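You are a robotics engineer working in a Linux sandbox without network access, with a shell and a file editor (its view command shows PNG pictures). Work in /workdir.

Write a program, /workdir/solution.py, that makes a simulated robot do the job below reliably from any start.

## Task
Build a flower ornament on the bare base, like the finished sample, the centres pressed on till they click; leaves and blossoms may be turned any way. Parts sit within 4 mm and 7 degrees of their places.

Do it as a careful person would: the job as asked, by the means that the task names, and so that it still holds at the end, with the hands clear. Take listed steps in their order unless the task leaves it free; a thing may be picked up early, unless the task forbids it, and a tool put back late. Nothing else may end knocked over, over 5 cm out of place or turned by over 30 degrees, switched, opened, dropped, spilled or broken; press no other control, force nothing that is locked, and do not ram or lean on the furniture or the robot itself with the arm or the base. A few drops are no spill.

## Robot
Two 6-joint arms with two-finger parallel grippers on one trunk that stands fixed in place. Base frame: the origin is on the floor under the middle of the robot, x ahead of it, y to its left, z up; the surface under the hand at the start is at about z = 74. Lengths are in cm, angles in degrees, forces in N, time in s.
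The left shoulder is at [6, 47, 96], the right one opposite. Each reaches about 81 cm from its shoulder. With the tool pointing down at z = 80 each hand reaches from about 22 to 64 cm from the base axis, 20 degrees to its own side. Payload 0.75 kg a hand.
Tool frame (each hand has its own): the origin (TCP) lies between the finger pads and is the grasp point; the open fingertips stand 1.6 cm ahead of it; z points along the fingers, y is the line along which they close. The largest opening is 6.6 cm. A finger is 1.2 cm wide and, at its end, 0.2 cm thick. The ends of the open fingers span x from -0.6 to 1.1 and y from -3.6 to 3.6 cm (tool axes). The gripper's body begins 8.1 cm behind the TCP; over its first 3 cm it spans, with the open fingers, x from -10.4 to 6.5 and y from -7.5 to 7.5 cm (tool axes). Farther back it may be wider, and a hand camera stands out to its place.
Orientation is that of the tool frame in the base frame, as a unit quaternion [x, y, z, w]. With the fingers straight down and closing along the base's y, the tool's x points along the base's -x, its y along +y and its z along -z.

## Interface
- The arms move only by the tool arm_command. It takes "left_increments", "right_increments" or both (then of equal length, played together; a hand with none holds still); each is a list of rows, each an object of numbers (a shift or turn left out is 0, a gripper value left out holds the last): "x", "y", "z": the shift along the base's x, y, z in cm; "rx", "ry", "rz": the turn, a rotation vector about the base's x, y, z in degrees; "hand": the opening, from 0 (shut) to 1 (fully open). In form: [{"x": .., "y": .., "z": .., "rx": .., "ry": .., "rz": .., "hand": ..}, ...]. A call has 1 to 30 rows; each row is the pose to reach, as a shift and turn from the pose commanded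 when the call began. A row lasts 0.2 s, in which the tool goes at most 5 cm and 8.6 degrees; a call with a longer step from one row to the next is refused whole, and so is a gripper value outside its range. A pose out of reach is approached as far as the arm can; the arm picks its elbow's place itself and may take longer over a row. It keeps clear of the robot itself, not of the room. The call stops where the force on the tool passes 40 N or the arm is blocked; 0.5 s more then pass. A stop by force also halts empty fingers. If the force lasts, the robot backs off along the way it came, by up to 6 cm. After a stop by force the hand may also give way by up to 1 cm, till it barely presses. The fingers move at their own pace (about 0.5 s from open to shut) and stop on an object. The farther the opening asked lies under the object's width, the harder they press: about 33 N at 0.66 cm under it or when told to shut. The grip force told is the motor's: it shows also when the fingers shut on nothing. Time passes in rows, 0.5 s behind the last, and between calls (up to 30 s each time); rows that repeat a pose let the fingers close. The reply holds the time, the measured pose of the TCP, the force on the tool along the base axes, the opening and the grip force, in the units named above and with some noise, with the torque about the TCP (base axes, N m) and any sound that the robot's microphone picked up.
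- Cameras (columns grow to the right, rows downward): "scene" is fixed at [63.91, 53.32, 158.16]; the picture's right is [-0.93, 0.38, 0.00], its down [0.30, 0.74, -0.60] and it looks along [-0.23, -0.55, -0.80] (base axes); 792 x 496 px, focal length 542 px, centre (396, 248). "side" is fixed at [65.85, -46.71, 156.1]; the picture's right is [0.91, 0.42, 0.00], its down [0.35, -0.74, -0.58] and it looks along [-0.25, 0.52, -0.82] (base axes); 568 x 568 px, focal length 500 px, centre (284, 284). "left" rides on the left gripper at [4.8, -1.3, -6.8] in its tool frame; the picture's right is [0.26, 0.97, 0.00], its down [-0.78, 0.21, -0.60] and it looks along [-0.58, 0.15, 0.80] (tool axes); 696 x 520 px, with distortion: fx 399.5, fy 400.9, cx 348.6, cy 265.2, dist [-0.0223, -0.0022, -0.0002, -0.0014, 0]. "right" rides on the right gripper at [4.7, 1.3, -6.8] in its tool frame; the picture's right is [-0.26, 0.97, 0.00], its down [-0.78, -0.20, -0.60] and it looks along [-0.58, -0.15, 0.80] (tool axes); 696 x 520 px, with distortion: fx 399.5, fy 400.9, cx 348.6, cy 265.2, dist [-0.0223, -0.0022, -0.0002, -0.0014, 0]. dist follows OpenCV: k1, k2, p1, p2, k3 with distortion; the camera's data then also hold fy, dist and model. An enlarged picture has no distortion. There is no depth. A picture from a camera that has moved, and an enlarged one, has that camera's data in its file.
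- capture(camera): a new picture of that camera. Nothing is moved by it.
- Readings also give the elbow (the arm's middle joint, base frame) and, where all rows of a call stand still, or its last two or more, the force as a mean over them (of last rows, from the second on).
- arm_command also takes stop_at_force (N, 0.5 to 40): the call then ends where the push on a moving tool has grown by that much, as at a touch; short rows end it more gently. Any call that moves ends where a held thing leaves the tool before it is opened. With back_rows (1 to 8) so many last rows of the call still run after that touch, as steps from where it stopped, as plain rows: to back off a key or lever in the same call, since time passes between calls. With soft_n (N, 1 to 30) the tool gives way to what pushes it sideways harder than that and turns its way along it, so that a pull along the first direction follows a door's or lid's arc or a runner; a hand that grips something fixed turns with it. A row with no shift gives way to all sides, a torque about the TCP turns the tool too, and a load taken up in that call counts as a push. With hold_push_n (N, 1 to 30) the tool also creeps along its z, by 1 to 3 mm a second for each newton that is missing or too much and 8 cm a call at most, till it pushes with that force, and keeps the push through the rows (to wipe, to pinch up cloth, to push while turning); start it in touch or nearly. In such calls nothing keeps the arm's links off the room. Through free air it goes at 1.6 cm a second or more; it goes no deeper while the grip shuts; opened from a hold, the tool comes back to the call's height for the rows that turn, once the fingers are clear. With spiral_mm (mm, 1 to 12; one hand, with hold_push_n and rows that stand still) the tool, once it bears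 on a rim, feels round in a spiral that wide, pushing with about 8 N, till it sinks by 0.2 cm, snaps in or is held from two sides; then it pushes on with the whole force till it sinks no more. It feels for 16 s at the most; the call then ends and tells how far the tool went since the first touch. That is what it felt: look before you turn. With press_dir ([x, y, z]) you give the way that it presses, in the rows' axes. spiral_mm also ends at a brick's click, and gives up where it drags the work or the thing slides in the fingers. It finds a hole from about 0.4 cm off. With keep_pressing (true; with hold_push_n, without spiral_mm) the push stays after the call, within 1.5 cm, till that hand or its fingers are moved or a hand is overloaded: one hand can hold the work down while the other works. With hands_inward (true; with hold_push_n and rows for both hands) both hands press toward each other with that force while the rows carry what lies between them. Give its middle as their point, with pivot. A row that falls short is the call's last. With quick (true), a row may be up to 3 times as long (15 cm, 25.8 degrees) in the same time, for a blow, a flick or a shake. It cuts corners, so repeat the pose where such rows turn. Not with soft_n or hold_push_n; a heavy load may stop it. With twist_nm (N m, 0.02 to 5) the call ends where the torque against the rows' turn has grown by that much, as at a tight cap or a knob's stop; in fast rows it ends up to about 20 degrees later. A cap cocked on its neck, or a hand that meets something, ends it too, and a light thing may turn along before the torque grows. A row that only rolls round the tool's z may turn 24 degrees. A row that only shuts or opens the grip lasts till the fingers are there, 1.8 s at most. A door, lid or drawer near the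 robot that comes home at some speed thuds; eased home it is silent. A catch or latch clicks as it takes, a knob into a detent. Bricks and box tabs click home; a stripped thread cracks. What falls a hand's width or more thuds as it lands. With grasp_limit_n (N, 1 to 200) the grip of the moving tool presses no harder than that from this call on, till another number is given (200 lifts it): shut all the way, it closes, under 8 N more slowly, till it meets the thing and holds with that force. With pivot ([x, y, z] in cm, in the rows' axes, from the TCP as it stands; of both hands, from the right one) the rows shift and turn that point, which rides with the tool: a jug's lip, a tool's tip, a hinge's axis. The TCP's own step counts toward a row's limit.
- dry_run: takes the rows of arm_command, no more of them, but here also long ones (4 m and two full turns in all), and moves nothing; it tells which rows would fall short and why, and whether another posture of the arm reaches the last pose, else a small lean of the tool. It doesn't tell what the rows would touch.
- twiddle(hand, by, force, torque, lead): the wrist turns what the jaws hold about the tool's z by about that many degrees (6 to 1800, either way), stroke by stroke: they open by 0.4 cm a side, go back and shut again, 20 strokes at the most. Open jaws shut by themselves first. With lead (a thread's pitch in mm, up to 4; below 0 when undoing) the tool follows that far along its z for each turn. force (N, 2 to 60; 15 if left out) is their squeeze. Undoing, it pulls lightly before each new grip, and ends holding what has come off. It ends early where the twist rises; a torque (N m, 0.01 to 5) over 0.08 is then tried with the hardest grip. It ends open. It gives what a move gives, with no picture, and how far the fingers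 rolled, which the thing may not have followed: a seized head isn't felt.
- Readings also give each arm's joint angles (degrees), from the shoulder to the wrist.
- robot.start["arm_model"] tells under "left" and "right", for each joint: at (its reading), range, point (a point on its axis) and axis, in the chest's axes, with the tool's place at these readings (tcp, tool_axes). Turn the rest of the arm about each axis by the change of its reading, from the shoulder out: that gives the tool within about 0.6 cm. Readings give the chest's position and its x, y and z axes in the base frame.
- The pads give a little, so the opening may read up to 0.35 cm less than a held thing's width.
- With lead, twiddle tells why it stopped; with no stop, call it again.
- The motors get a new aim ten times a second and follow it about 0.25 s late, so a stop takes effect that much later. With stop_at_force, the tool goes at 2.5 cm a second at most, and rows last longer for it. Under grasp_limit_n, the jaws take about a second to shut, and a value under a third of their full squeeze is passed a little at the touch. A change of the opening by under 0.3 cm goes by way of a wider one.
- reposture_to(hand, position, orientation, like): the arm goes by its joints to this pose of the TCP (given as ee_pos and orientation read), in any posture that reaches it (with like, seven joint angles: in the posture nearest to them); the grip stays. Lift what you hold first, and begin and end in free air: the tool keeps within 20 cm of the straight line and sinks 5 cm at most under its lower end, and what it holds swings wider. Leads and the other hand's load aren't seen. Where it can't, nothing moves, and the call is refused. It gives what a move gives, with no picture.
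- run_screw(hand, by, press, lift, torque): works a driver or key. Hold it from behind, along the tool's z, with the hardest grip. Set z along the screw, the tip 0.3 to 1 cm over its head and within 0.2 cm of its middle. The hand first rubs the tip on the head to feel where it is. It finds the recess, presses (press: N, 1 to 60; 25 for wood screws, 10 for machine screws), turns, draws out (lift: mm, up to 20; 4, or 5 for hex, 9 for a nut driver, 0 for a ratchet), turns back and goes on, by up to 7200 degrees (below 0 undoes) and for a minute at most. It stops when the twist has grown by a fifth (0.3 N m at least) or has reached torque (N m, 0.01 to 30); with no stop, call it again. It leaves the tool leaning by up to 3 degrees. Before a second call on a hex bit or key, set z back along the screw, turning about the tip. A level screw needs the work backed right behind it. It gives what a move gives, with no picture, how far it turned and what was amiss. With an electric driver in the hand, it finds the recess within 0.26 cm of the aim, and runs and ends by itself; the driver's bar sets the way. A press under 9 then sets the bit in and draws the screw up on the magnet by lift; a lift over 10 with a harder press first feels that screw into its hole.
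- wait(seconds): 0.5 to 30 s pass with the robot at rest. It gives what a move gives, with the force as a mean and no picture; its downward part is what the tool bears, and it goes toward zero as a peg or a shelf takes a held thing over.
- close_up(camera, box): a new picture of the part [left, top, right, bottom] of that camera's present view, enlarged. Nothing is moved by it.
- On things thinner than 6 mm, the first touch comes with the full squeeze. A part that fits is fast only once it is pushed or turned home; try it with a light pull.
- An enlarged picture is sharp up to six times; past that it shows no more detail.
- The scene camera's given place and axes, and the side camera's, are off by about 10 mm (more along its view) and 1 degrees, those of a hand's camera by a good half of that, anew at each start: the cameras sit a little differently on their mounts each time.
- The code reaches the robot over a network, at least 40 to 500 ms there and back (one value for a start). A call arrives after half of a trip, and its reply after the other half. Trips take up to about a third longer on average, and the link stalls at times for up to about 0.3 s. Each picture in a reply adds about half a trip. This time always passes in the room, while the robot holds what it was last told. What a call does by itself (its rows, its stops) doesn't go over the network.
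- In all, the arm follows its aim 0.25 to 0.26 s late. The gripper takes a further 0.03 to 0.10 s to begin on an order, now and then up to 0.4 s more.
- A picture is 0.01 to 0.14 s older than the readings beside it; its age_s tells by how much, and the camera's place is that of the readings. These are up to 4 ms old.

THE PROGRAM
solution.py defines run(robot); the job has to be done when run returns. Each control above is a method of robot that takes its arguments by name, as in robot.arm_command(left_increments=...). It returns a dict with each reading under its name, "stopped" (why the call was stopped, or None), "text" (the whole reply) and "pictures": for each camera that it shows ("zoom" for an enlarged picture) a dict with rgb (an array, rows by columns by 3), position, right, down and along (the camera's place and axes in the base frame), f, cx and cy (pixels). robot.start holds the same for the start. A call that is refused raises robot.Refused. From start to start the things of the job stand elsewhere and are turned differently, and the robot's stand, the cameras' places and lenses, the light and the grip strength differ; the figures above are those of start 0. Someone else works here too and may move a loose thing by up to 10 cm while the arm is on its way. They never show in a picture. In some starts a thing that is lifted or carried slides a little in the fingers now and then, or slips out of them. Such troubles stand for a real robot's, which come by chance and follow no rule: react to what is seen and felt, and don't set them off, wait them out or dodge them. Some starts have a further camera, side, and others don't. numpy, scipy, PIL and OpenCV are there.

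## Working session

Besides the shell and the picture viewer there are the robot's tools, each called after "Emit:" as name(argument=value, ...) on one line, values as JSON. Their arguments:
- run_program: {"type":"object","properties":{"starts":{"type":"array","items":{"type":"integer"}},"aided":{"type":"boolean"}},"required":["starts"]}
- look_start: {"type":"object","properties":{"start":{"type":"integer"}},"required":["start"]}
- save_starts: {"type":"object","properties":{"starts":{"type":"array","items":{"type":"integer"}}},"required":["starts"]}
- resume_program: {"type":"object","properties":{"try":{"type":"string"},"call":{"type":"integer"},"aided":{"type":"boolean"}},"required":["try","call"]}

Start 0 reads:
time: 0.0
left_ee_pos: [33.11, 12.33, 99.09]
left_orientation: [0.002, 1.0, 0.009, -0.008]
left_contact_force: [0.9, 0.4, -0.9]
left_torque: [0.03, -0.01, 0.01]
left_opening: 6.62
left_grip_force: 0.0
left_joint angles: [52.0, 17.6, 0.0, 79.6, 0.1, 84.2, 51.8]
left_elbow: [14.81, 35.29, 122.87]
right_ee_pos: [26.26, -12.15, 108.62]
right_orientation: [-0.002, 1.0, -0.009, -0.005]
right_contact_force: [-0.7, -0.7, 0.7]
right_torque: [-0.01, 0.01, 0.03]
right_opening: 6.61
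right_grip_force: 0.1
right_joint angles: [59.8, 9.9, 0.0, 72.3, 0.1, 99.0, 59.5]
right_elbow: [11.58, -37.53, 124.45]
chest position: [-0.01, -0.0, 96.0]
chest axes: [[1.0, 0.0, 0.0], [0.0, 1.0, 0.0], [0.0, 0.0, 1.0]]
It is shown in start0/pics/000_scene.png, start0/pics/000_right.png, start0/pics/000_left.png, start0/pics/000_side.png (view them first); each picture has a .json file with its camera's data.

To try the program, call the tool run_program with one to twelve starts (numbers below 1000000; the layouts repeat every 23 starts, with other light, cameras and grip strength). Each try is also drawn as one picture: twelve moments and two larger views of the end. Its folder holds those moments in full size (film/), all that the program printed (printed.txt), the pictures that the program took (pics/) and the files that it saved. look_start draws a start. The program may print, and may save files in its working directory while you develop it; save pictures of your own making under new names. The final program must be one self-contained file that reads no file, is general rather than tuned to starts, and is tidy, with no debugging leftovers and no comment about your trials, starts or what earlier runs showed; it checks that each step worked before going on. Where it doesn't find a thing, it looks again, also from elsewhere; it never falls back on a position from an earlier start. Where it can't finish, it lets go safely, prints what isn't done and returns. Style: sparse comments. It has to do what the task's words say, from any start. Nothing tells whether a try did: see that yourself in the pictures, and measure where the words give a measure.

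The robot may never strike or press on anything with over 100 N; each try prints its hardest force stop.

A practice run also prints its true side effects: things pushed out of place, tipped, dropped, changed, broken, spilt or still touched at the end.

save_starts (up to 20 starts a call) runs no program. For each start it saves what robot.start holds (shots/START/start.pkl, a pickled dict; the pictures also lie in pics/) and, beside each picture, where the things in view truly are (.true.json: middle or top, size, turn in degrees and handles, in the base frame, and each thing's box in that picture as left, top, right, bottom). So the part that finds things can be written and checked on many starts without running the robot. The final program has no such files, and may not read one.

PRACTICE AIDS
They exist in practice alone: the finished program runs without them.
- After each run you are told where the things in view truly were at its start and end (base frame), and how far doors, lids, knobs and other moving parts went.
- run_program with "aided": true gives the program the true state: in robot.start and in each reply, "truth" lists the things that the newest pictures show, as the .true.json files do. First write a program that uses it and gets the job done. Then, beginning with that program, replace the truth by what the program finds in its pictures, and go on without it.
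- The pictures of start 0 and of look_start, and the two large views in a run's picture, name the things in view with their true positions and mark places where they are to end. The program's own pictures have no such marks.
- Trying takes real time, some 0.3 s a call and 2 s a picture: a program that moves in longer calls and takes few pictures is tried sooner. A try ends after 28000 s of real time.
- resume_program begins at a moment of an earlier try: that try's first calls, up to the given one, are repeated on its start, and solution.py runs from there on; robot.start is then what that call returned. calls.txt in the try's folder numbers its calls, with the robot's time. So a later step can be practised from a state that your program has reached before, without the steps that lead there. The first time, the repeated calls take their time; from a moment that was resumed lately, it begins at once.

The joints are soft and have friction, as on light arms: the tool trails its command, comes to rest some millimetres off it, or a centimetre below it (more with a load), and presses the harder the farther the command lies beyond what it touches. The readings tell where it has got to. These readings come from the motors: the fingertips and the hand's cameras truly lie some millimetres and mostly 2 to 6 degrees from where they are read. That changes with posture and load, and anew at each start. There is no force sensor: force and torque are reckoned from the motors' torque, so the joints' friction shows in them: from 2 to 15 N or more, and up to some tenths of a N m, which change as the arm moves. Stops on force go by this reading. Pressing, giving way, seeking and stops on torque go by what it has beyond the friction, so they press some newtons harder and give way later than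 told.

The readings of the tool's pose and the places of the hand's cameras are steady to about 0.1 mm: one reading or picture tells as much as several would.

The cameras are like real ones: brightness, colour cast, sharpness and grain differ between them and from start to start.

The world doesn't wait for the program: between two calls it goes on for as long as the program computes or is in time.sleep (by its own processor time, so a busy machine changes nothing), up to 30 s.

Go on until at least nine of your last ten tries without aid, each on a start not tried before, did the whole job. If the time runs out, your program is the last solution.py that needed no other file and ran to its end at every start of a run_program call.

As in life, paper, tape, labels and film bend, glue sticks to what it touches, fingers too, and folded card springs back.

```bash
cd /workdir; ls -laR . | head -50; cat start0/pics/*.json; nproc; free -g; python3 -V
```

```text
.:
total 16
drwxr-xr-x  4 agent agent 4096 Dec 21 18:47 .
drwxr-xr-x 22 root  root  4096 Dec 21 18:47 ..
drwxr-xr-x  2 agent agent 4096 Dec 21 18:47 pics
drwxr-xr-x  3 agent agent 4096 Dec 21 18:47 start0

./pics:
total 8
drwxr-xr-x 2 agent agent 4096 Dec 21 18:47 .
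drwxr-xr-x 4 agent agent 4096 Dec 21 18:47 ..

./start0:
total 12
drwxr-xr-x 3 agent agent 4096 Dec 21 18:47 .
drwxr-xr-x 4 agent agent 4096 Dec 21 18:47 ..
drwxr-xr-x 2 agent agent 4096 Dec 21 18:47 pics

./start0/pics:
total 1844
drwxr-xr-x 2 agent agent   4096 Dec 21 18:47 .
drwxr-xr-x 3 agent agent   4096 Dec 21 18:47 ..
-rw-r--r-- 1 agent agent    275 Jan  1  1970 000_left.json
-rw-r--r-- 1 agent agent 440958 Jan  1  1970 000_left.png
-rw-r--r-- 1 agent agent    279 Jan  1  1970 000_right.json
-rw-r--r-- 1 agent agent 416771 Jan  1  1970 000_right.png
-rw-r--r-- 1 agent agent    192 Jan  1  1970 000_scene.json
-rw-r--r-- 1 agent agent 558283 Jan  1  1970 000_scene.png
-rw-r--r-- 1 agent agent    195 Jan  1  1970 000_side.json
-rw-r--r-- 1 agent agent 441753 Jan  1  1970 000_side.png
{"position": [28.43, 10.98, 105.9], "right": [-0.2525, 0.9674, 0.022], "down": [0.7852, 0.1916, 0.5889], "along": [0.5654, 0.1659, -0.8079], "f": 399.5, "cx": 348.6, "cy": 265.2, "fy": 400.9, "dist": [-0.0223, -0.0022, -0.0002, -0.0014, 0], "model": "radial", "age_s": 0.052}{"position": [21.68, -10.71, 115.37], "right": [0.2523, 0.9675, -0.0194], "down": [0.783, -0.1924, 0.5915], "along": [0.5685, -0.1644, -0.8061], "f": 399.5, "cx": 348.6, "cy": 265.2, "fy": 400.9, "dist": [-0.0223, -0.0022, -0.0002, -0.0014, 0], "model": "radial", "age_s": 0.039}{"position": [63.91, 53.32, 158.16], "right": [-0.9253, 0.3792, 0.0], "down": [0.3045, 0.743, -0.596], "along": [-0.226, -0.5515, -0.803], "f": 541.7, "cx": 396.0, "cy": 248.0, "age_s": 0.094}{"position": [65.85, -46.71, 156.1], "right": [0.9055, 0.4243, 0.0], "down": [0.3459, -0.7381, -0.5792], "along": [-0.2458, 0.5245, -0.8152], "f": 500.4, "cx": 284.0, "cy": 284.0, "age_s": 0.063}2
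               total        used        free      shared  buff/cache   available
Mem:               3           0           3           0           0           3
Swap:              0           0           0
Python 3.13.15
```

View /workdir/start0/pics/000_scene.png

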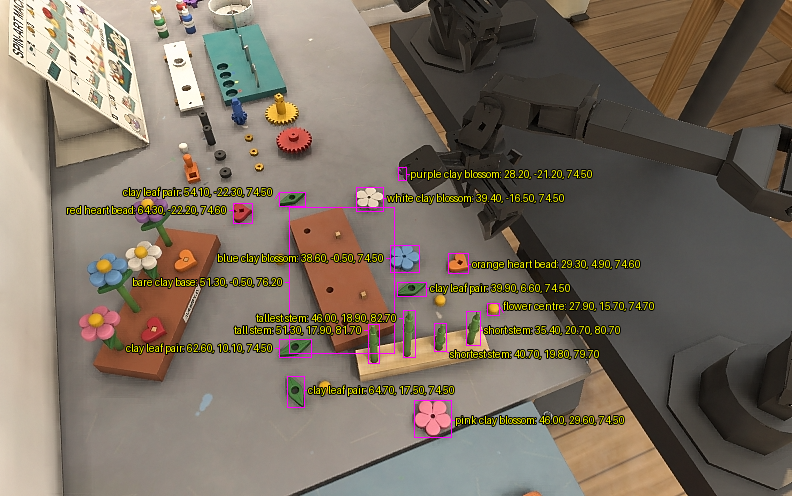

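View /workdir/start0/pics/000_right.png

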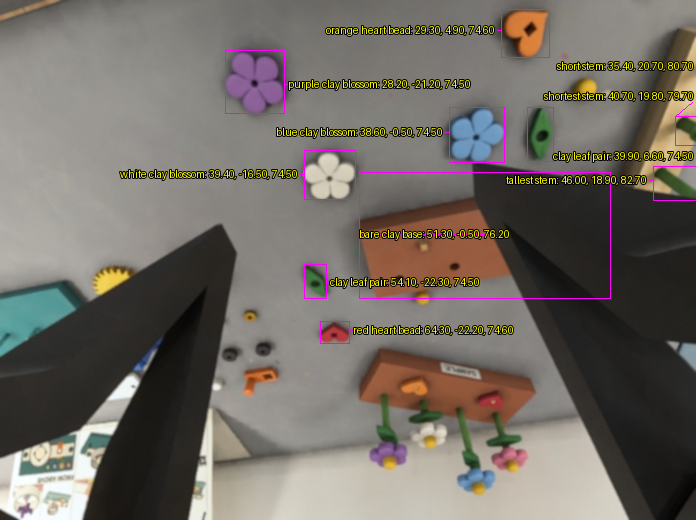

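View /workdir/start0/pics/000_left.png

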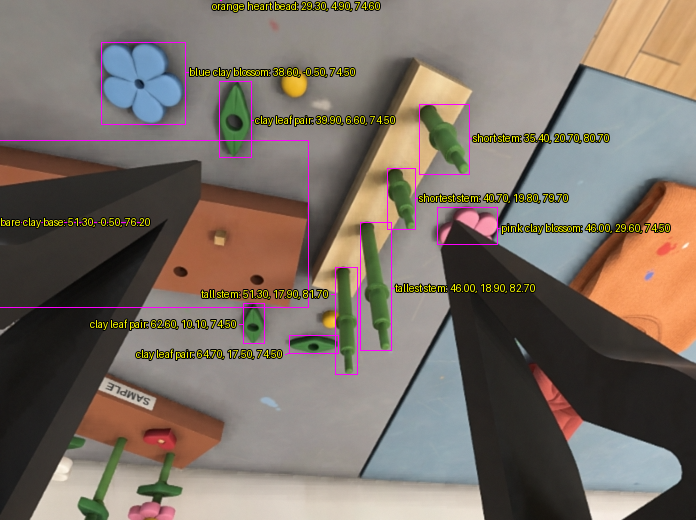

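View /workdir/start0/pics/000_side.png

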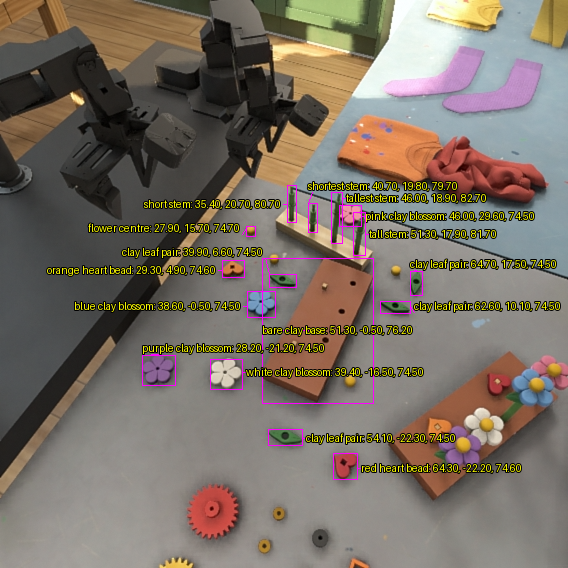

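Emit:
save_starts(starts=[0,1,2,3,4,5,6,7,8,9,10,11,12,13,14,15,16,17,18,19])

```text
shots/0: start.pkl, pics/000_scene.true.json, pics/000_right.true.json, pics/000_left.true.json, pics/000_side.true.json
shots/1: start.pkl, pics/000_scene.true.json, pics/000_right.true.json, pics/000_left.true.json, pics/000_side.true.json
shots/2: start.pkl, pics/000_scene.true.json, pics/000_right.true.json, pics/000_left.true.json, pics/000_side.true.json
shots/3: start.pkl, pics/000_scene.true.json, pics/000_right.true.json, pics/000_left.true.json, pics/000_side.true.json
shots/4: start.pkl, pics/000_scene.true.json, pics/000_right.true.json, pics/000_left.true.json, pics/000_side.true.json
shots/5: start.pkl, pics/000_scene.true.json, pics/000_right.true.json, pics/000_left.true.json, pics/000_side.true.json
shots/6: start.pkl, pics/000_scene.true.json, pics/000_right.true.json, pics/000_left.true.json, pics/000_side.true.json
shots/7: start.pkl, pics/000_scene.true.json, pics/000_right.true.json, pics/000_left.true.json, pics/000_side.true.json
shots/8: start.pkl, pics/000_scene.true.json, pics/000_right.true.json, pics/000_left.true.json, pics/000_side.true.json
shots/9: start.pkl, pics/000_scene.true.json, pics/000_right.true.json, pics/000_left.true.json, pics/000_side.true.json
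shots/10: start.pkl, pics/000_scene.true.json, pics/000_right.true.json, pics/000_left.true.json, pics/000_side.true.json
shots/11: start.pkl, pics/000_scene.true.json, pics/000_right.true.json, pics/000_left.true.json, pics/000_side.true.json
shots/12: start.pkl, pics/000_scene.true.json, pics/000_right.true.json, pics/000_left.true.json, pics/000_side.true.json
shots/13: start.pkl, pics/000_scene.true.json, pics/000_right.true.json, pics/000_left.true.json, pics/000_side.true.json
shots/14: start.pkl, pics/000_scene.true.json, pics/000_right.true.json, pics/000_left.true.json, pics/000_side.true.json
shots/15: start.pkl, pics/000_scene.true.json, pics/000_right.true.json, pics/000_left.true.json, pics/000_side.true.json
shots/16: start.pkl, pics/000_scene.true.json, pics/000_right.true.json, pics/000_left.true.json, pics/000_side.true.json
shots/17: start.pkl, pics/000_scene.true.json, pics/000_right.true.json, pics/000_left.true.json, pics/000_side.true.json
shots/18: start.pkl, pics/000_scene.true.json, pics/000_right.true.json, pics/000_left.true.json, pics/000_side.true.json
shots/19: start.pkl, pics/000_scene.true.json, pics/000_right.true.json, pics/000_left.true.json, pics/000_side.true.json
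```

Emit:
look_start(start=1)

```text
time: 0.0
left_ee_pos: [35.13, 22.72, 105.78]
left_orientation: [0.001, 1.0, 0.007, -0.008]
left_contact_force: [0.4, 0.2, 0.2]
left_torque: [-0.01, -0.03, 0.0]
left_opening: 6.59
left_grip_force: 0.1
left_joint angles: [39.8, 4.6, 0.0, 84.8, 0.0, 91.8, 39.7]
left_elbow: [12.54, 41.77, 125.59]
right_ee_pos: [33.45, -11.07, 100.18]
right_orientation: [-0.003, 1.0, -0.009, -0.007]
right_contact_force: [-0.2, 0.4, 0.2]
right_torque: [0.0, 0.01, -0.02]
right_opening: 6.57
right_grip_force: 0.1
right_joint angles: [52.6, 19.8, 0.0, 74.1, 0.1, 87.4, 52.3]
right_elbow: [15.83, -34.49, 122.38]
chest position: [0.0, -0.0, 95.99]
chest axes: [[1.0, 0.0, 0.0], [0.0, 1.0, 0.0], [0.0, 0.0, 1.0]]
pictures: runs/002_start1/pics/000_scene.png, runs/002_start1/pics/000_right.png, runs/002_start1/pics/000_left.png, runs/002_start1/pics/000_side.png
```

Emit:
save_starts(starts=[20,21,22,23,24,25,26,27,28,29,30,31,32,33,34,35,36,37,38,39])

```text
shots/20: start.pkl, pics/000_scene.true.json, pics/000_right.true.json, pics/000_left.true.json, pics/000_side.true.json
shots/21: start.pkl, pics/000_scene.true.json, pics/000_right.true.json, pics/000_left.true.json, pics/000_side.true.json
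shots/22: start.pkl, pics/000_scene.true.json, pics/000_right.true.json, pics/000_left.true.json, pics/000_side.true.json
shots/23: start.pkl, pics/000_scene.true.json, pics/000_right.true.json, pics/000_left.true.json, pics/000_side.true.json
shots/24: start.pkl, pics/000_scene.true.json, pics/000_right.true.json, pics/000_left.true.json, pics/000_side.true.json
shots/25: start.pkl, pics/000_scene.true.json, pics/000_right.true.json, pics/000_left.true.json, pics/000_side.true.json
shots/26: start.pkl, pics/000_scene.true.json, pics/000_right.true.json, pics/000_left.true.json, pics/000_side.true.json
shots/27: start.pkl, pics/000_scene.true.json, pics/000_right.true.json, pics/000_left.true.json, pics/000_side.true.json
shots/28: start.pkl, pics/000_scene.true.json, pics/000_right.true.json, pics/000_left.true.json, pics/000_side.true.json
shots/29: start.pkl, pics/000_scene.true.json, pics/000_right.true.json, pics/000_left.true.json, pics/000_side.true.json
shots/30: start.pkl, pics/000_scene.true.json, pics/000_right.true.json, pics/000_left.true.json, pics/000_side.true.json
shots/31: start.pkl, pics/000_scene.true.json, pics/000_right.true.json, pics/000_left.true.json, pics/000_side.true.json
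shots/32: start.pkl, pics/000_scene.true.json, pics/000_right.true.json, pics/000_left.true.json, pics/000_side.true.json
shots/33: start.pkl, pics/000_scene.true.json, pics/000_right.true.json, pics/000_left.true.json, pics/000_side.true.json
shots/34: start.pkl, pics/000_scene.true.json, pics/000_right.true.json, pics/000_left.true.json, pics/000_side.true.json
shots/35: start.pkl, pics/000_scene.true.json, pics/000_right.true.json, pics/000_left.true.json, pics/000_side.true.json
shots/36: start.pkl, pics/000_scene.true.json, pics/000_right.true.json, pics/000_left.true.json, pics/000_side.true.json
shots/37: start.pkl, pics/000_scene.true.json, pics/000_right.true.json, pics/000_left.true.json, pics/000_side.true.json
shots/38: start.pkl, pics/000_scene.true.json, pics/000_right.true.json, pics/000_left.true.json, pics/000_side.true.json
shots/39: start.pkl, pics/000_scene.true.json, pics/000_right.true.json, pics/000_left.true.json, pics/000_side.true.json
```

```bash
cd /workdir; ls shots/0 shots/0/pics; cat shots/0/pics/000_scene.true.json; echo; cat shots/0/pics/000_side.true.json | head -c 3000; python3 -c "
import pickle
d=pickle.load(open('shots/0/start.pkl','rb'))
for k,v in d.items():
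    if k=='pictures':
        for c,p in v.items(): print(c,{a:(b.shape if a=='rgb' else b) for a,b in p.items()})
    else: print(k,repr(v))
"
```

```text
shots/0:
pics
start.pkl

shots/0/pics:
000_left.json
000_left.png
000_left.true.json
000_right.json
000_right.png
000_right.true.json
000_scene.json
000_scene.png
000_scene.true.json
000_side.json
000_side.png
000_side.true.json
{"time_s": 0.0, "things": [{"name": "bare clay base", "centre": [51.3, -0.5, 76.2], "size": [28.0, 10.6, 4.4], "yaw": -90.0, "tilt": 0, "foot_top_z": [74.0, 78.3], "box": [289, 207, 394, 353]}, {"name": "short stem", "centre": [35.4, 20.7, 80.7], "size": [1.8, 1.8, 11.6], "yaw": -100.0, "tilt": 0, "foot_top_z": [74.9, 86.5], "box": [466, 311, 480, 345]}, {"name": "clay leaf pair", "centre": [64.7, 17.5, 74.5], "size": [5.8, 2.3, 1.0], "yaw": 99.0, "tilt": 0, "foot_top_z": [74.0, 75.0], "box": [287, 376, 304, 407]}, {"name": "pink clay blossom", "centre": [46.0, 29.6, 74.5], "size": [5.5, 5.6, 1.1], "yaw": 67.0, "tilt": 0, "foot_top_z": [74.0, 75.1], "box": [414, 400, 451, 437]}, {"name": "tallest stem", "centre": [46.0, 18.9, 82.7], "size": [1.8, 1.8, 15.6], "yaw": -100.0, "tilt": 0, "foot_top_z": [74.9, 90.5], "box": [403, 310, 415, 357]}, {"name": "clay leaf pair", "centre": [39.9, 6.6, 74.5], "size": [5.8, 2.3, 1.0], "yaw": 2.0, "tilt": 0, "foot_top_z": [74.0, 75.0], "box": [397, 282, 426, 296]}, {"name": "blue clay blossom", "centre": [38.6, -0.5, 74.5], "size": [5.5, 5.6, 1.1], "yaw": -58.0, "tilt": 0, "foot_top_z": [74.0, 75.1], "box": [390, 245, 419, 272]}, {"name": "shortest stem", "centre": [40.7, 19.8, 79.7], "size": [1.8, 1.8, 9.6], "yaw": -100.0, "tilt": 0, "foot_top_z": [74.9, 84.5], "box": [434, 323, 446, 351]}, {"name": "clay leaf pair", "centre": [54.1, -22.3, 74.5], "size": [5.8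, 2.3, 1.0], "yaw": 11.0, "tilt": 0, "foot_top_z": [74.0, 75.0], "box": [279, 192, 305, 206]}, {"name": "white clay blossom", "centre": [39.4, -16.5, 74.5], "size": [5.5, 5.6, 1.1], "yaw": 169.0, "tilt": 0, "foot_top_z": [74.0, 75.1], "box": [356, 187, 383, 211]}, {"name": "tall stem", "centre": [51.3, 17.9, 81.7], "size": [1.8, 1.8, 13.6], "yaw": -100.0, "tilt": 0, "foot_top_z": [74.9, 88.5], "box": [368, 324, 379, 363]}, {"name": "clay leaf pair", "centre": [62.6, 10.1, 74.5], "size": [5.8, 2.3, 1.0], "yaw": 6.0, "tilt": 0, "foot_top_z": [74.0, 75.0], "box": [279, 339, 311, 357]}, {"name": "purple clay blossom", "centre": [28.2, -21.2, 74.5], "size": [5.5, 5.6, 1.1], "yaw": -94.0, "tilt": 0, "foot_top_z": [74.0, 75.1], "box": [398, 167, 406, 180]}, {"name": "red heart bead", "centre": [64.3, -22.2, 74.6], "size": [4.4, 3.6, 1.2], "yaw": -102.0, "tilt": 0, "foot_top_z": [74.0, 75.2], "box": [233, 203, 252, 223]}, {"name": "orange heart bead", "centre": [29.3, 4.9, 74.6], "size": [4.4, 3.6, 1.2], "yaw": -147.0, "tilt": 0, "foot_top_z": [74.0, 75.2], "box": [448, 253, 468, 273]}, {"name": "flower centre", "centre": [27.9, 15.7, 74.7], "size": [1.9, 1.9, 1.4], "yaw": 5.0, "tilt": 0, "foot_top_z": [74.0, 75.4], "box": [487, 303, 499, 315]}]}
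{"time_s": 0.0, "things": [{"name": "bare clay base", "centre": [51.3, -0.5, 76.2], "size": [28.0, 10.6, 4.4], "yaw": -90.0, "tilt": 0, "foot_top_z": [74.0, 78.3], "box": [262, 258, 373, 403]}, {"name": "short stem", "centre": [35.4, 20.7, 80.7], "size": [1.8, 1.8, 11.6], "yaw": -100.0, "tilt": 0, "foot_top_z": [74.9, 86.5], "box": [287, 185, 296, 222]}, {"name": "clay leaf pair", "centre": [64.7, 17.5, 74.5], "size": [5.8, 2.3, 1.0], "yaw": 99.0, "tilt": 0, "foot_top_z": [74.0, 75.0], "box": [410, 271, 422, 295]}, {"name": "pink clay blossom", "centre": [46.0, 29.6, 74.5], "size": [5.5, 5.6, 1.1], "yaw": 67.0, "tilt": 0, "foot_top_z": [74.0, 75.1], "box": [339, 205, 361, 226]}, {"name": "tallest stem", "centre": [46.0, 18.9, 82.7], "size": [1.8, 1.8, 15.6], "yaw": -100.0, "tilt": 0, "foot_top_z": [74.9, 90.5], "box": [331, 192, 342, 243]}, {"name": "clay leaf pair", "centre": [39.9, 6.6, 74.5], "size": [5.8, 2.3, 1.0], "yaw": 2.0, "tilt": 0, "foot_top_z": [74.0, 75.0], "box": [269, 274, 296, 287]}, {"name": "blue clay blossom", "centre": [38.6, -0.5, 74.5], "size": [5.5, 5.6, 1.1], "yaw": -58.0, "tilt": 0, "foot_top_z": [74.0, 75.1], "box": [247, 291, 275, 317]}, {"name": "shortest stem", "centre": [40.7, 19.8, 79.7], "size": [1.8, 1.8, 9.6], "yaw": -100.0, "tilt": 0, "foot_top_z": [74.9, 84.5], "box": [308, 203, 317, 232]}, {"name": "clay leaf pair", "centre": [54.1, -22.3, 74.5], "size": [5.8, 2.3, 1.0], "yaw": 11.0, "tilt": 0, "foot_top_z": [74.0, 75.0], "box": [268, 429, 302, 445]}, {"name": "white clay blossom", "centre": [39.4, -16.5, 74.5], "size": [5.5, 5.6, 1.1], "yaw": 169.0, "tilt": 0, "foot_top_z": [74.0, 75.1], "box": [210, 359, 242, 389]}, {"name": "tall stem", "centre": [51.3, 17.9, 81.7], "size": [1.8, 1.8, 13.6], "yaw": -100.0, "tilt": 0, "foot_top_z":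 [74.9, 88.5], "box": [353, 212, 365, 255]}, {"name": "clay leaf pair", "centre": [62.6, 10.1, 74.5], "size": [5.8, 2.3, 1.0], "yaw": 6.0, "tilt": 0, "foot_top_z": [74.0, 75.0], "box": [380, 301, 410, 313]}, {"name": "purple clay blossom", "centre": [28.2, -21.2, 74.5], "size": [5.5, 5.6, 1.1], "yaw": -94.0, "tilt": 0, "foot_top_z": [74.0, 75.1], "box": [142, 355, 175, 385]}, {"name": "red heart bead", "centre": [64.3, -22.2, 74.6], "size": [4.4, 3.6, 1.2], "yaw": -102.0, "tilt": 0, "foot_top_z": [74.0, 75.2], "box": [333, 453, 357, 479]}, {"name": "orange heart bead", "centre": [29.3, 4.9, 74.6], "size": [4.4, 3.6, 1.2], "yaw": -147.0, "tilt": 0, "foot_top_z": [74.0, 75.2], "box": [222, 260, 244, 277]}, {"name": "flower centre", "centre": [27.9, 15.7, 74.7], "size": [1.9, 1.9, 1.4], "yaw": 5.0, "tilt": 0, "foot_top_z": [74.0, 75.4], "box": [246, 226, 255, 236]}]}stopped None
text 'time: 0.0\nleft_ee_pos: [33.11, 12.33, 99.09]\nleft_orientation: [0.002, 1.0, 0.009, -0.008]\nleft_contact_force: [0.9, 0.4, -0.9]\nleft_torque: [0.03, -0.01, 0.01]\nleft_opening: 6.62\nleft_grip_force: 0.0\nleft_joint angles: [52.0, 17.6, 0.0, 79.6, 0.1, 84.2, 51.8]\nleft_elbow: [14.81, 35.29, 122.87]\nright_ee_pos: [26.26, -12.15, 108.62]\nright_orientation: [-0.002, 1.0, -0.009, -0.005]\nright_contact_force: [-0.7, -0.7, 0.7]\nright_torque: [-0.01, 0.01, 0.03]\nright_opening: 6.61\nright_grip_force: 0.1\nright_joint angles: [59.8, 9.9, 0.0, 72.3, 0.1, 99.0, 59.5]\nright_elbow: [11.58, -37.53, 124.45]\nchest position: [-0.01, -0.0, 96.0]\nchest axes: [[1.0, 0.0, 0.0], [0.0, 1.0, 0.0], [0.0, 0.0, 1.0]]'
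time 0.0
left_ee_pos [33.11, 12.33, 99.09]
left_orientation [0.002, 1.0, 0.009, -0.008]
left_contact_force [0.9, 0.4, -0.9]
left_torque [0.03, -0.01, 0.01]
left_opening 6.62
left_grip_force 0.0
left_joint angles [52.0, 17.6, 0.0, 79.6, 0.1, 84.2, 51.8]
left_elbow [14.81, 35.29, 122.87]
right_ee_pos [26.26, -12.15, 108.62]
right_orientation [-0.002, 1.0, -0.009, -0.005]
right_contact_force [-0.7, -0.7, 0.7]
right_torque [-0.01, 0.01, 0.03]
right_opening 6.61
right_grip_force 0.1
right_joint angles [59.8, 9.9, 0.0, 72.3, 0.1, 99.0, 59.5]
right_elbow [11.58, -37.53, 124.45]
chest position [-0.01, -0.0, 96.0]
chest axes [[1.0, 0.0, 0.0], [0.0, 1.0, 0.0], [0.0, 0.0, 1.0]]
scene {'position': array([ 63.91,  53.32, 158.16]), 'right': array([-0.9253,  0.3792,  0.    ]), 'down': array([ 0.3045,  0.743 , -0.596 ]), 'along': array([-0.226 , -0.5515, -0.803 ]), 'f': 541.7, 'cx': 396.0, 'cy': 248.0, 'age_s': 0.094, 'rgb': (496, 792, 3)}
right {'position': array([ 21.68, -10.71, 115.37]), 'right': array([ 0.2523,  0.9675, -0.0194]), 'down': array([ 0.783 , -0.1924,  0.5915]), 'along': array([ 0.5685, -0.1644, -0.8061]), 'f': 399.5, 'cx': 348.6, 'cy': 265.2, 'fy': 400.9, 'dist': array([-0.0223, -0.0022, -0.0002, -0.0014,  0.    ]), 'model': 'radial', 'age_s': 0.039, 'rgb': (520, 696, 3)}
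left {'position': array([ 28.43,  10.98, 105.9 ]), 'right': array([-0.2525,  0.9674,  0.022 ]), 'down': array([0.7852, 0.1916, 0.5889]), 'along': array([ 0.5654,  0.1659, -0.8079]), 'f': 399.5, 'cx': 348.6, 'cy': 265.2, 'fy': 400.9, 'dist': array([-0.0223, -0.0022, -0.0002, -0.0014,  0.    ]), 'model': 'radial', 'age_s': 0.052, 'rgb': (520, 696, 3)}
side {'position': array([ 65.85, -46.71, 156.1 ]), 'right': array([0.9055, 0.4243, 0.    ]), 'down': array([ 0.3459, -0.7381, -0.5792]), 'along': array([-0.2458,  0.5245, -0.8152]), 'f': 500.4, 'cx': 284.0, 'cy': 284.0, 'age_s': 0.063, 'rgb': (568, 568, 3)}
arm_model {'left': {'at': [51.98, 17.56, 0.0, 79.64, 0.06, 84.17, 51.77], 'range': [[-175.0, 175.0], [-104.0, 70.0], [0.0, 0.0], [2.0, 178.0], [-175.0, 175.0], [-105.0, 126.0], [-175.0, 175.0]], 'point': [[6.0, 47.0, -4.8], [6.0, 47.0, 0.0], [6.0, 47.0, 0.0], [15.07, 35.4, 26.81], [27.3, 19.77, 24.3], [33.41, 11.95, 23.04], [33.24, 12.14, 12.57]], 'axis': [[0.0, 0.0, -1.0], [0.7878, 0.616, 0.0], [0.0, 0.0, 0.0], [0.7878, 0.616, 0.0], [-0.6111, 0.7815, 0.1254], [0.7877, 0.6161, -0.0011], [0.0156, -0.0182, 0.9997]], 'slides': [False, False, False, False, False, False, False], 'tcp': [33.1, 12.32, 3.08], 'tool_axes': [[-0.9999, 0.0026, 0.0149], [0.0029, 0.9998, 0.0182], [-0.0148, 0.0182, -0.9997]]}, 'right': {'at': [59.79, 9.92, 0.0, 72.28, 0.06, 99.03, 59.53], 'range': [[-175.0, 175.0], [-104.0, 70.0], [0.0, 0.0], [2.0, 178.0], [-175.0, 175.0], [-105.0, 126.0], [-175.0, 175.0]], 'point': [[6.0, -47.0, -4.81], [6.0, -47.0, 0.0], [6.0, -47.0, 0.0], [11.55, -37.46, 28.53], [21.52, -20.34, 31.24], [26.51, -11.78, 32.6], [26.38, -11.97, 22.12]], 'axis': [[0.0, 0.0, 1.0], [-0.8642, 0.5032, 0.0], [0.0, 0.0, 0.0], [-0.8642, 0.5032, 0.0], [0.4985, 0.8562, 0.1357], [-0.8643, 0.503, 0.001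], [-0.0117, -0.0181, -0.9998]], 'slides': [False, False, False, False, False, False, False], 'tcp': [26.28, -12.14, 12.63], 'tool_axes': [[-0.9999, -0.0038, 0.011], [-0.004, 0.9998, -0.0181], [-0.011, -0.0181, -0.9998]]}}
```

View /workdir/runs/002_start1/pics/000_scene.png

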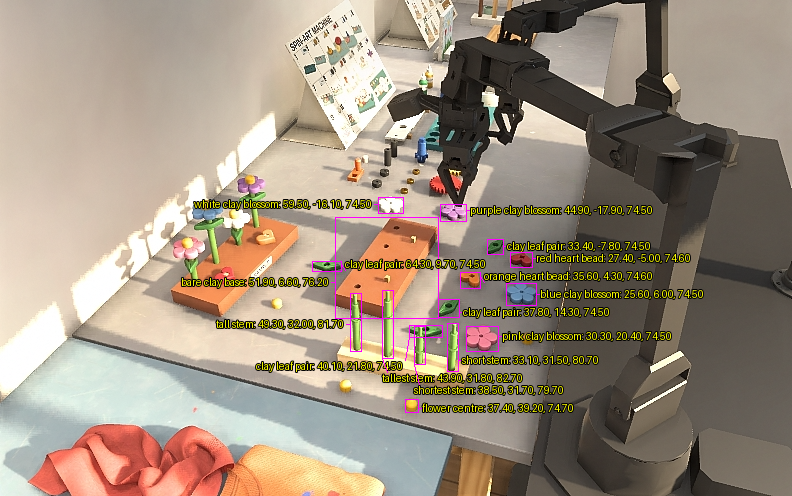

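```bash
cd /workdir; cat > lay.py <<'E'
import json,glob,pickle,numpy as np
for s in range(40):
    T={}
    for f in glob.glob(f'shots/{s}/pics/*.true.json'):
        for t in json.load(open(f))['things']:
            T[(t['name'],tuple(t['centre']))]=t
    d=pickle.load(open(f'shots/{s}/start.pkl','rb'))
    b=[t for t in T.values() if 'base' in t['name']]
    st=sorted([t for t in T.values() if 'stem' in t['name']],key=lambda t:t['centre'][0])
    print(s,len(T),list(d['pictures']),[ (t['centre'],t['yaw'],t['size']) for t in b],[(t['name'][:-5],t['centre'][:2]) for t in st], d['pictures']['scene']['position'],d['pictures']['scene']['rgb'].shape)
names=set()
for f in glob.glob(f'shots/*/pics/*.true.json'):
    for t in json.load(open(f))['things']: names.add((t['name'],tuple(t['size']),tuple(t['foot_top_z']),tuple(t.keys())))
for n in sorted(names): print(n)
E
python3 lay.py
```

```text
0 16 ['scene', 'right', 'left', 'side'] [([51.3, -0.5, 76.2], -90.0, [28.0, 10.6, 4.4])] [('short', [35.4, 20.7]), ('shortest', [40.7, 19.8]), ('tallest', [46.0, 18.9]), ('tall', [51.3, 17.9])] [ 63.91  53.32 158.16] (496, 792, 3)
1 16 ['scene', 'right', 'left', 'side'] [([51.9, 6.6, 76.2], -94.0, [28.0, 10.6, 4.4])] [('short', [33.1, 31.5]), ('shortest', [38.5, 31.7]), ('tallest', [43.9, 31.8]), ('tall', [49.3, 32.0])] [ 17.83 107.3  156.25] (496, 792, 3)
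2 16 ['scene', 'right', 'left', 'side'] [([44.8, -6.3, 76.2], -90.0, [28.0, 10.6, 4.4])] [('short', [29.3, 15.7]), ('shortest', [34.7, 15.4]), ('tallest', [40.1, 15.1]), ('tall', [45.5, 14.8])] [ 21.01 -69.49 141.59] (496, 792, 3)
3 16 ['scene', 'right', 'left', 'side'] [([56.2, -5.1, 76.2], -114.0, [28.0, 10.6, 4.4])] [('short', [30.8, 13.9]), ('shortest', [36.2, 13.8]), ('tallest', [41.6, 13.7]), ('tall', [47.0, 13.6])] [ 37.12 -67.07 147.92] (496, 792, 3)
4 16 ['scene', 'right', 'left', 'side'] [([50.5, -0.2, 76.2], -89.0, [28.0, 10.6, 4.4])] [('short', [35.4, 18.8]), ('shortest', [40.8, 18.5]), ('tallest', [46.2, 18.2]), ('tall', [51.6, 17.9])] [ 34.65 -59.08 151.61] (496, 792, 3)
5 16 ['scene', 'right', 'left', 'side'] [([50.8, -9.0, 76.2], -89.0, [28.0, 10.6, 4.4])] [('short', [37.0, 12.3]), ('shortest', [42.4, 12.6]), ('tallest', [47.8, 12.9]), ('tall', [53.2, 13.2])] [ 44.18  62.25 139.99] (496, 792, 3)
6 16 ['scene', 'right', 'left', 'side'] [([46.4, -5.8, 76.2], -91.0, [28.0, 10.6, 4.4])] [('short', [42.9, 14.1]), ('shortest', [48.3, 14.0]), ('tallest', [53.7, 14.0]), ('tall', [59.1, 13.9])] [-22.9  -43.69 140.2 ] (496, 792, 3)
7 16 ['scene', 'right', 'left', 'side'] [([52.6, -12.4, 76.2], -89.0, [28.0, 10.6, 4.4])] [('short', [34.9, 10.2]), ('shortest', [40.3, 10.0]), ('tallest', [45.7, 9.7]), ('tall', [51.1, 9.4])] [ 32.25  60.39 135.87] (496, 792, 3)
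8 16 ['scene', 'right', 'left', 'side'] [([46.3, -5.5, 76.2], -90.0, [28.0, 10.6, 4.4])] [('short', [30.8, 12.7]), ('shortest', [36.2, 12.9]), ('tallest', [41.6, 13.1]), ('tall', [47.0, 13.3])] [ 25.57  67.81 132.06] (496, 792, 3)
9 16 ['scene', 'right', 'left', 'side'] [([48.5, -5.2, 76.2], -91.0, [28.0, 10.6, 4.4])] [('short', [29.7, 14.2]), ('shortest', [35.1, 14.2]), ('tallest', [40.5, 14.2]), ('tall', [45.9, 14.2])] [ 35.74 101.52 149.1 ] (496, 792, 3)
10 16 ['scene', 'right', 'left', 'side'] [([47.6, 5.0, 76.2], -90.0, [28.0, 10.6, 4.4])] [('short', [29.7, 24.2]), ('shortest', [35.1, 24.2]), ('tallest', [40.5, 24.2]), ('tall', [45.9, 24.2])] [ 76.42 -35.13 157.81] (496, 792, 3)
11 16 ['scene', 'right', 'left', 'side'] [([56.7, -6.4, 76.2], -87.0, [28.0, 10.6, 4.4])] [('short', [37.1, 16.5]), ('shortest', [42.5, 16.0]), ('tallest', [47.9, 15.5]), ('tall', [53.3, 14.9])] [ 86.72  99.22 140.05] (496, 792, 3)
12 16 ['scene', 'right', 'left', 'side'] [([45.5, 4.2, 76.2], 96.0, [28.0, 10.6, 4.4])] [('short', [31.2, 24.5]), ('shortest', [36.5, 25.5]), ('tallest', [41.8, 26.5]), ('tall', [47.1, 27.6])] [ 78.96  28.86 157.65] (496, 792, 3)
13 16 ['scene', 'right', 'left', 'side'] [([51.2, -11.0, 76.2], -89.0, [28.0, 10.6, 4.4])] [('short', [32.7, 8.5]), ('shortest', [38.1, 8.5]), ('tallest', [43.5, 8.6]), ('tall', [48.9, 8.6])] [ 64.36  41.67 150.26] (496, 792, 3)
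14 16 ['scene', 'right', 'left', 'side'] [([44.1, 5.2, 76.2], -90.0, [28.0, 10.6, 4.4])] [('short', [28.8, 24.7]), ('shortest', [34.2, 24.9]), ('tallest', [39.6, 25.1]), ('tall', [45.0, 25.3])] [ 37.27  81.75 132.86] (496, 792, 3)
15 16 ['scene', 'right', 'left', 'side'] [([47.1, 6.2, 76.2], -92.0, [28.0, 10.6, 4.4])] [('short', [31.1, 26.5]), ('shortest', [36.5, 26.4]), ('tallest', [41.9, 26.4]), ('tall', [47.3, 26.3])] [ 26.01  51.93 159.85] (496, 792, 3)
16 16 ['scene', 'right', 'left', 'side'] [([51.3, -0.5, 76.2], -90.0, [28.0, 10.6, 4.4])] [('short', [31.3, 22.0]), ('shortest', [36.7, 21.4]), ('tallest', [42.1, 20.8]), ('tall', [47.4, 20.2])] [ 24.62  62.3  141.35] (496, 792, 3)
17 16 ['scene', 'right', 'left', 'side'] [([50.6, -1.1, 76.2], -90.0, [28.0, 10.6, 4.4])] [('short', [34.7, 17.7]), ('shortest', [40.1, 18.0]), ('tallest', [45.5, 18.3]), ('tall', [50.9, 18.6])] [ 21.64  67.38 135.91] (496, 792, 3)
18 16 ['scene', 'right', 'left', 'side'] [([46.3, -5.5, 76.2], -90.0, [28.0, 10.6, 4.4])] [('short', [31.5, 15.4]), ('shortest', [36.9, 15.2]), ('tallest', [42.3, 15.0]), ('tall', [47.7, 14.8])] [ 22.03  66.69 133.97] (496, 792, 3)
19 16 ['scene', 'right', 'left', 'side'] [([50.7, -13.0, 76.2], -92.0, [28.0, 10.6, 4.4])] [('short', [35.2, 12.0]), ('shortest', [40.6, 11.7]), ('tallest', [46.0, 11.3]), ('tall', [51.3, 11.0])] [ 20.54  61.12 184.13] (496, 792, 3)
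20 16 ['scene', 'right', 'left', 'side'] [([50.2, 0.7, 76.2], -87.0, [28.0, 10.6, 4.4])] [('short', [37.3, 23.0]), ('shortest', [42.6, 21.7]), ('tallest', [47.8, 20.5]), ('tall', [53.1, 19.2])] [ 32.19 -70.31 134.92] (496, 792, 3)
21 16 ['scene', 'right', 'left', 'side'] [([51.3, -0.5, 76.2], -90.0, [28.0, 10.6, 4.4])] [('short', [38.1, 18.6]), ('shortest', [43.5, 18.6]), ('tallest', [48.9, 18.7]), ('tall', [54.3, 18.8])] [ 56.78 -97.77 164.83] (496, 792, 3)
22 16 ['scene', 'right', 'left', 'side'] [([51.3, -10.5, 76.2], -90.0, [28.0, 10.6, 4.4])] [('short', [28.1, 9.6]), ('shortest', [33.5, 10.2]), ('tallest', [38.9, 10.7]), ('tall', [44.3, 11.3])] [ 41.15 -78.76 137.37] (496, 792, 3)
23 16 ['scene', 'right', 'left', 'side'] [([51.3, -0.5, 76.2], -90.0, [28.0, 10.6, 4.4])] [('short', [35.4, 20.7]), ('shortest', [40.7, 19.8]), ('tallest', [46.0, 18.9]), ('tall', [51.3, 17.9])] [ 67.37  73.49 134.59] (496, 792, 3)
24 16 ['scene', 'right', 'left', 'side'] [([51.9, 6.6, 76.2], -94.0, [28.0, 10.6, 4.4])] [('short', [33.1, 31.5]), ('shortest', [38.5, 31.7]), ('tallest', [43.9, 31.8]), ('tall', [49.3, 32.0])] [ 84.31  50.25 153.08] (496, 792, 3)
25 16 ['scene', 'right', 'left', 'side'] [([44.8, -6.3, 76.2], -90.0, [28.0, 10.6, 4.4])] [('short', [29.3, 15.7]), ('shortest', [34.7, 15.4]), ('tallest', [40.1, 15.1]), ('tall', [45.5, 14.8])] [ 31.43 -75.25 137.21] (496, 792, 3)
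26 16 ['scene', 'right', 'left', 'side'] [([56.2, -5.1, 76.2], -114.0, [28.0, 10.6, 4.4])] [('short', [30.8, 13.9]), ('shortest', [36.2, 13.8]), ('tallest', [41.6, 13.7]), ('tall', [47.0, 13.6])] [ 58.62  49.29 157.82] (496, 792, 3)
27 16 ['scene', 'right', 'left', 'side'] [([50.5, -0.2, 76.2], -89.0, [28.0, 10.6, 4.4])] [('short', [35.4, 18.8]), ('shortest', [40.8, 18.5]), ('tallest', [46.2, 18.2]), ('tall', [51.6, 17.9])] [ 43.84 -64.16 146.65] (496, 792, 3)
28 16 ['scene', 'right', 'left', 'side'] [([50.8, -9.0, 76.2], -89.0, [28.0, 10.6, 4.4])] [('short', [37.0, 12.3]), ('shortest', [42.4, 12.6]), ('tallest', [47.8, 12.9]), ('tall', [53.2, 13.2])] [-14.81 -28.61 158.33] (496, 792, 3)
29 16 ['scene', 'right', 'left', 'side'] [([46.4, -5.8, 76.2], -91.0, [28.0, 10.6, 4.4])] [('short', [42.9, 14.1]), ('shortest', [48.3, 14.0]), ('tallest', [53.7, 14.0]), ('tall', [59.1, 13.9])] [ 29.27  57.23 149.07] (496, 792, 3)
30 16 ['scene', 'right', 'left', 'side'] [([52.6, -12.4, 76.2], -89.0, [28.0, 10.6, 4.4])] [('short', [34.9, 10.2]), ('shortest', [40.3, 10.0]), ('tallest', [45.7, 9.7]), ('tall', [51.1, 9.4])] [ 42.47  62.82 133.63] (496, 792, 3)
31 16 ['scene', 'right', 'left', 'side'] [([46.3, -5.5, 76.2], -90.0, [28.0, 10.6, 4.4])] [('short', [30.8, 12.7]), ('shortest', [36.2, 12.9]), ('tallest', [41.6, 13.1]), ('tall', [47.0, 13.3])] [ 59.19  64.58 138.87] (496, 792, 3)
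32 16 ['scene', 'right', 'left', 'side'] [([48.5, -5.2, 76.2], -91.0, [28.0, 10.6, 4.4])] [('short', [29.7, 14.2]), ('shortest', [35.1, 14.2]), ('tallest', [40.5, 14.2]), ('tall', [45.9, 14.2])] [ 60.92  64.19 138.76] (496, 792, 3)
33 16 ['scene', 'right', 'left', 'side'] [([47.6, 5.0, 76.2], -90.0, [28.0, 10.6, 4.4])] [('short', [29.7, 24.2]), ('shortest', [35.1, 24.2]), ('tallest', [40.5, 24.2]), ('tall', [45.9, 24.2])] [ 22.73  73.26 135.62] (496, 792, 3)
34 16 ['scene', 'right', 'left', 'side'] [([56.7, -6.4, 76.2], -87.0, [28.0, 10.6, 4.4])] [('short', [37.1, 16.5]), ('shortest', [42.5, 16.0]), ('tallest', [47.9, 15.5]), ('tall', [53.3, 14.9])] [  5.47  87.88 153.89] (496, 792, 3)
35 16 ['scene', 'right', 'left', 'side'] [([45.5, 4.2, 76.2], 96.0, [28.0, 10.6, 4.4])] [('short', [31.2, 24.5]), ('shortest', [36.5, 25.5]), ('tallest', [41.8, 26.5]), ('tall', [47.1, 27.6])] [ 13.71  70.35 135.24] (496, 792, 3)
36 16 ['scene', 'right', 'left', 'side'] [([51.2, -11.0, 76.2], -89.0, [28.0, 10.6, 4.4])] [('short', [32.7, 8.5]), ('shortest', [38.1, 8.5]), ('tallest', [43.5, 8.6]), ('tall', [48.9, 8.6])] [ 60.71  40.53 152.44] (496, 792, 3)
37 16 ['scene', 'right', 'left', 'side'] [([44.1, 5.2, 76.2], -90.0, [28.0, 10.6, 4.4])] [('short', [28.8, 24.7]), ('shortest', [34.2, 24.9]), ('tallest', [39.6, 25.1]), ('tall', [45.0, 25.3])] [ 37.87  99.09 169.12] (496, 792, 3)
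38 16 ['scene', 'right', 'left', 'side'] [([47.1, 6.2, 76.2], -92.0, [28.0, 10.6, 4.4])] [('short', [31.1, 26.5]), ('shortest', [36.5, 26.4]), ('tallest', [41.9, 26.4]), ('tall', [47.3, 26.3])] [ 43.31  62.7  153.15] (496, 792, 3)
39 16 ['scene', 'right', 'left', 'side'] [([51.3, -0.5, 76.2], -90.0, [28.0, 10.6, 4.4])] [('short', [31.3, 22.0]), ('shortest', [36.7, 21.4]), ('tallest', [42.1, 20.8]), ('tall', [47.4, 20.2])] [ 82.11 -42.63 145.9 ] (496, 792, 3)
('bare clay base', (28.0, 10.6, 4.4), (74.0, 78.3), ('name', 'centre', 'size', 'yaw', 'tilt', 'foot_top_z'))
('bare clay base', (28.0, 10.6, 4.4), (74.0, 78.3), ('name', 'centre', 'size', 'yaw', 'tilt', 'foot_top_z', 'box'))
('blue clay blossom', (5.5, 5.6, 1.1), (74.0, 75.1), ('name', 'centre', 'size', 'yaw', 'tilt', 'foot_top_z'))
('blue clay blossom', (5.5, 5.6, 1.1), (74.0, 75.1), ('name', 'centre', 'size', 'yaw', 'tilt', 'foot_top_z', 'box'))
('clay leaf pair', (5.8, 2.3, 1.0), (74.0, 75.0), ('name', 'centre', 'size', 'yaw', 'tilt', 'foot_top_z'))
('clay leaf pair', (5.8, 2.3, 1.0), (74.0, 75.0), ('name', 'centre', 'size', 'yaw', 'tilt', 'foot_top_z', 'box'))
('flower centre', (1.9, 1.9, 1.4), (74.0, 75.4), ('name', 'centre', 'size', 'yaw', 'tilt', 'foot_top_z'))
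('flower centre', (1.9, 1.9, 1.4), (74.0, 75.4), ('name', 'centre', 'size', 'yaw', 'tilt', 'foot_top_z', 'box'))
('orange heart bead', (4.4, 3.6, 1.2), (74.0, 75.2), ('name', 'centre', 'size', 'yaw', 'tilt', 'foot_top_z'))
('orange heart bead', (4.4, 3.6, 1.2), (74.0, 75.2), ('name', 'centre', 'size', 'yaw', 'tilt', 'foot_top_z', 'box'))
('pink clay blossom', (5.5, 5.6, 1.1), (74.0, 75.1), ('name', 'centre', 'size', 'yaw', 'tilt', 'foot_top_z'))
('pink clay blossom', (5.5, 5.6, 1.1), (74.0, 75.1), ('name', 'centre', 'size', 'yaw', 'tilt', 'foot_top_z', 'box'))
('purple clay blossom', (5.5, 5.6, 1.1), (74.0, 75.1), ('name', 'centre', 'size', 'yaw', 'tilt', 'foot_top_z'))
('purple clay blossom', (5.5, 5.6, 1.1), (74.0, 75.1), ('name', 'centre', 'size', 'yaw', 'tilt', 'foot_top_z', 'box'))
('red heart bead', (4.4, 3.6, 1.2), (74.0, 75.2), ('name', 'centre', 'size', 'yaw', 'tilt', 'foot_top_z'))
('red heart bead', (4.4, 3.6, 1.2), (74.0, 75.2), ('name', 'centre', 'size', 'yaw', 'tilt', 'foot_top_z', 'box'))
('short stem', (1.8, 1.8, 11.6), (74.9, 86.5), ('name', 'centre', 'size', 'yaw', 'tilt', 'foot_top_z'))
('short stem', (1.8, 1.8, 11.6), (74.9, 86.5), ('name', 'centre', 'size', 'yaw', 'tilt', 'foot_top_z', 'box'))
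('shortest stem', (1.8, 1.8, 9.6), (74.9, 84.5), ('name', 'centre', 'size', 'yaw', 'tilt', 'foot_top_z'))
('shortest stem', (1.8, 1.8, 9.6), (74.9, 84.5), ('name', 'centre', 'size', 'yaw', 'tilt', 'foot_top_z', 'box'))
('tall stem', (1.8, 1.8, 13.6), (74.9, 88.5), ('name', 'centre', 'size', 'yaw', 'tilt', 'foot_top_z'))
('tall stem', (1.8, 1.8, 13.6), (74.9, 88.5), ('name', 'centre', 'size', 'yaw', 'tilt', 'foot_top_z', 'box'))
('tallest stem', (1.8, 1.8, 15.6), (74.9, 90.5), ('name', 'centre', 'size', 'yaw', 'tilt', 'foot_top_z'))
('tallest stem', (1.8, 1.8, 15.6), (74.9, 90.5), ('name', 'centre', 'size', 'yaw', 'tilt', 'foot_top_z', 'box'))
('white clay blossom', (5.5, 5.6, 1.1), (74.0, 75.1), ('name', 'centre', 'size', 'yaw', 'tilt', 'foot_top_z'))
('white clay blossom', (5.5, 5.6, 1.1), (74.0, 75.1), ('name', 'centre', 'size', 'yaw', 'tilt', 'foot_top_z', 'box'))
```

```bash
cd /workdir; cat > mont.py <<'E'
import sys,cv2,numpy as np
def mont(files,out,cols=3,w=640,labels=None):
    ims=[]
    for i,f in enumerate(files):
        im=cv2.imread(f) if isinstance(f,str) else f
        if im is None: continue
        s=w/im.shape[1]; im=cv2.resize(im,None,fx=s,fy=s,interpolation=cv2.INTER_AREA if s<1 else cv2.INTER_CUBIC)
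        lab=labels[i] if labels else (f[-34:] if isinstance(f,str) else str(i))
        cv2.putText(im,lab,(4,14),0,0.45,(0,0,0),3);cv2.putText(im,lab,(4,14),0,0.45,(0,255,255),1)
        ims.append(im)
    h=max(i.shape[0] for i in ims)
    ims=[cv2.copyMakeBorder(i,0,h-i.shape[0],0,w-i.shape[1],0) for i in ims]
    while len(ims)%cols: ims.append(np.zeros_like(ims[0]))
    cv2.imwrite(out,np.vstack([np.hstack(ims[i:i+cols]) for i in range(0,len(ims),cols)]))
if __name__=='__main__':
    mont(sys.argv[4:],sys.argv[1],int(sys.argv[2]),int(sys.argv[3]))
E
mkdir -p v; python3 mont.py v/a.png 3 640 $(for s in 2 3 4 5 6 7 8 9 10; do echo shots/$s/pics/000_scene.png; done)
```

```text
(no output)
```

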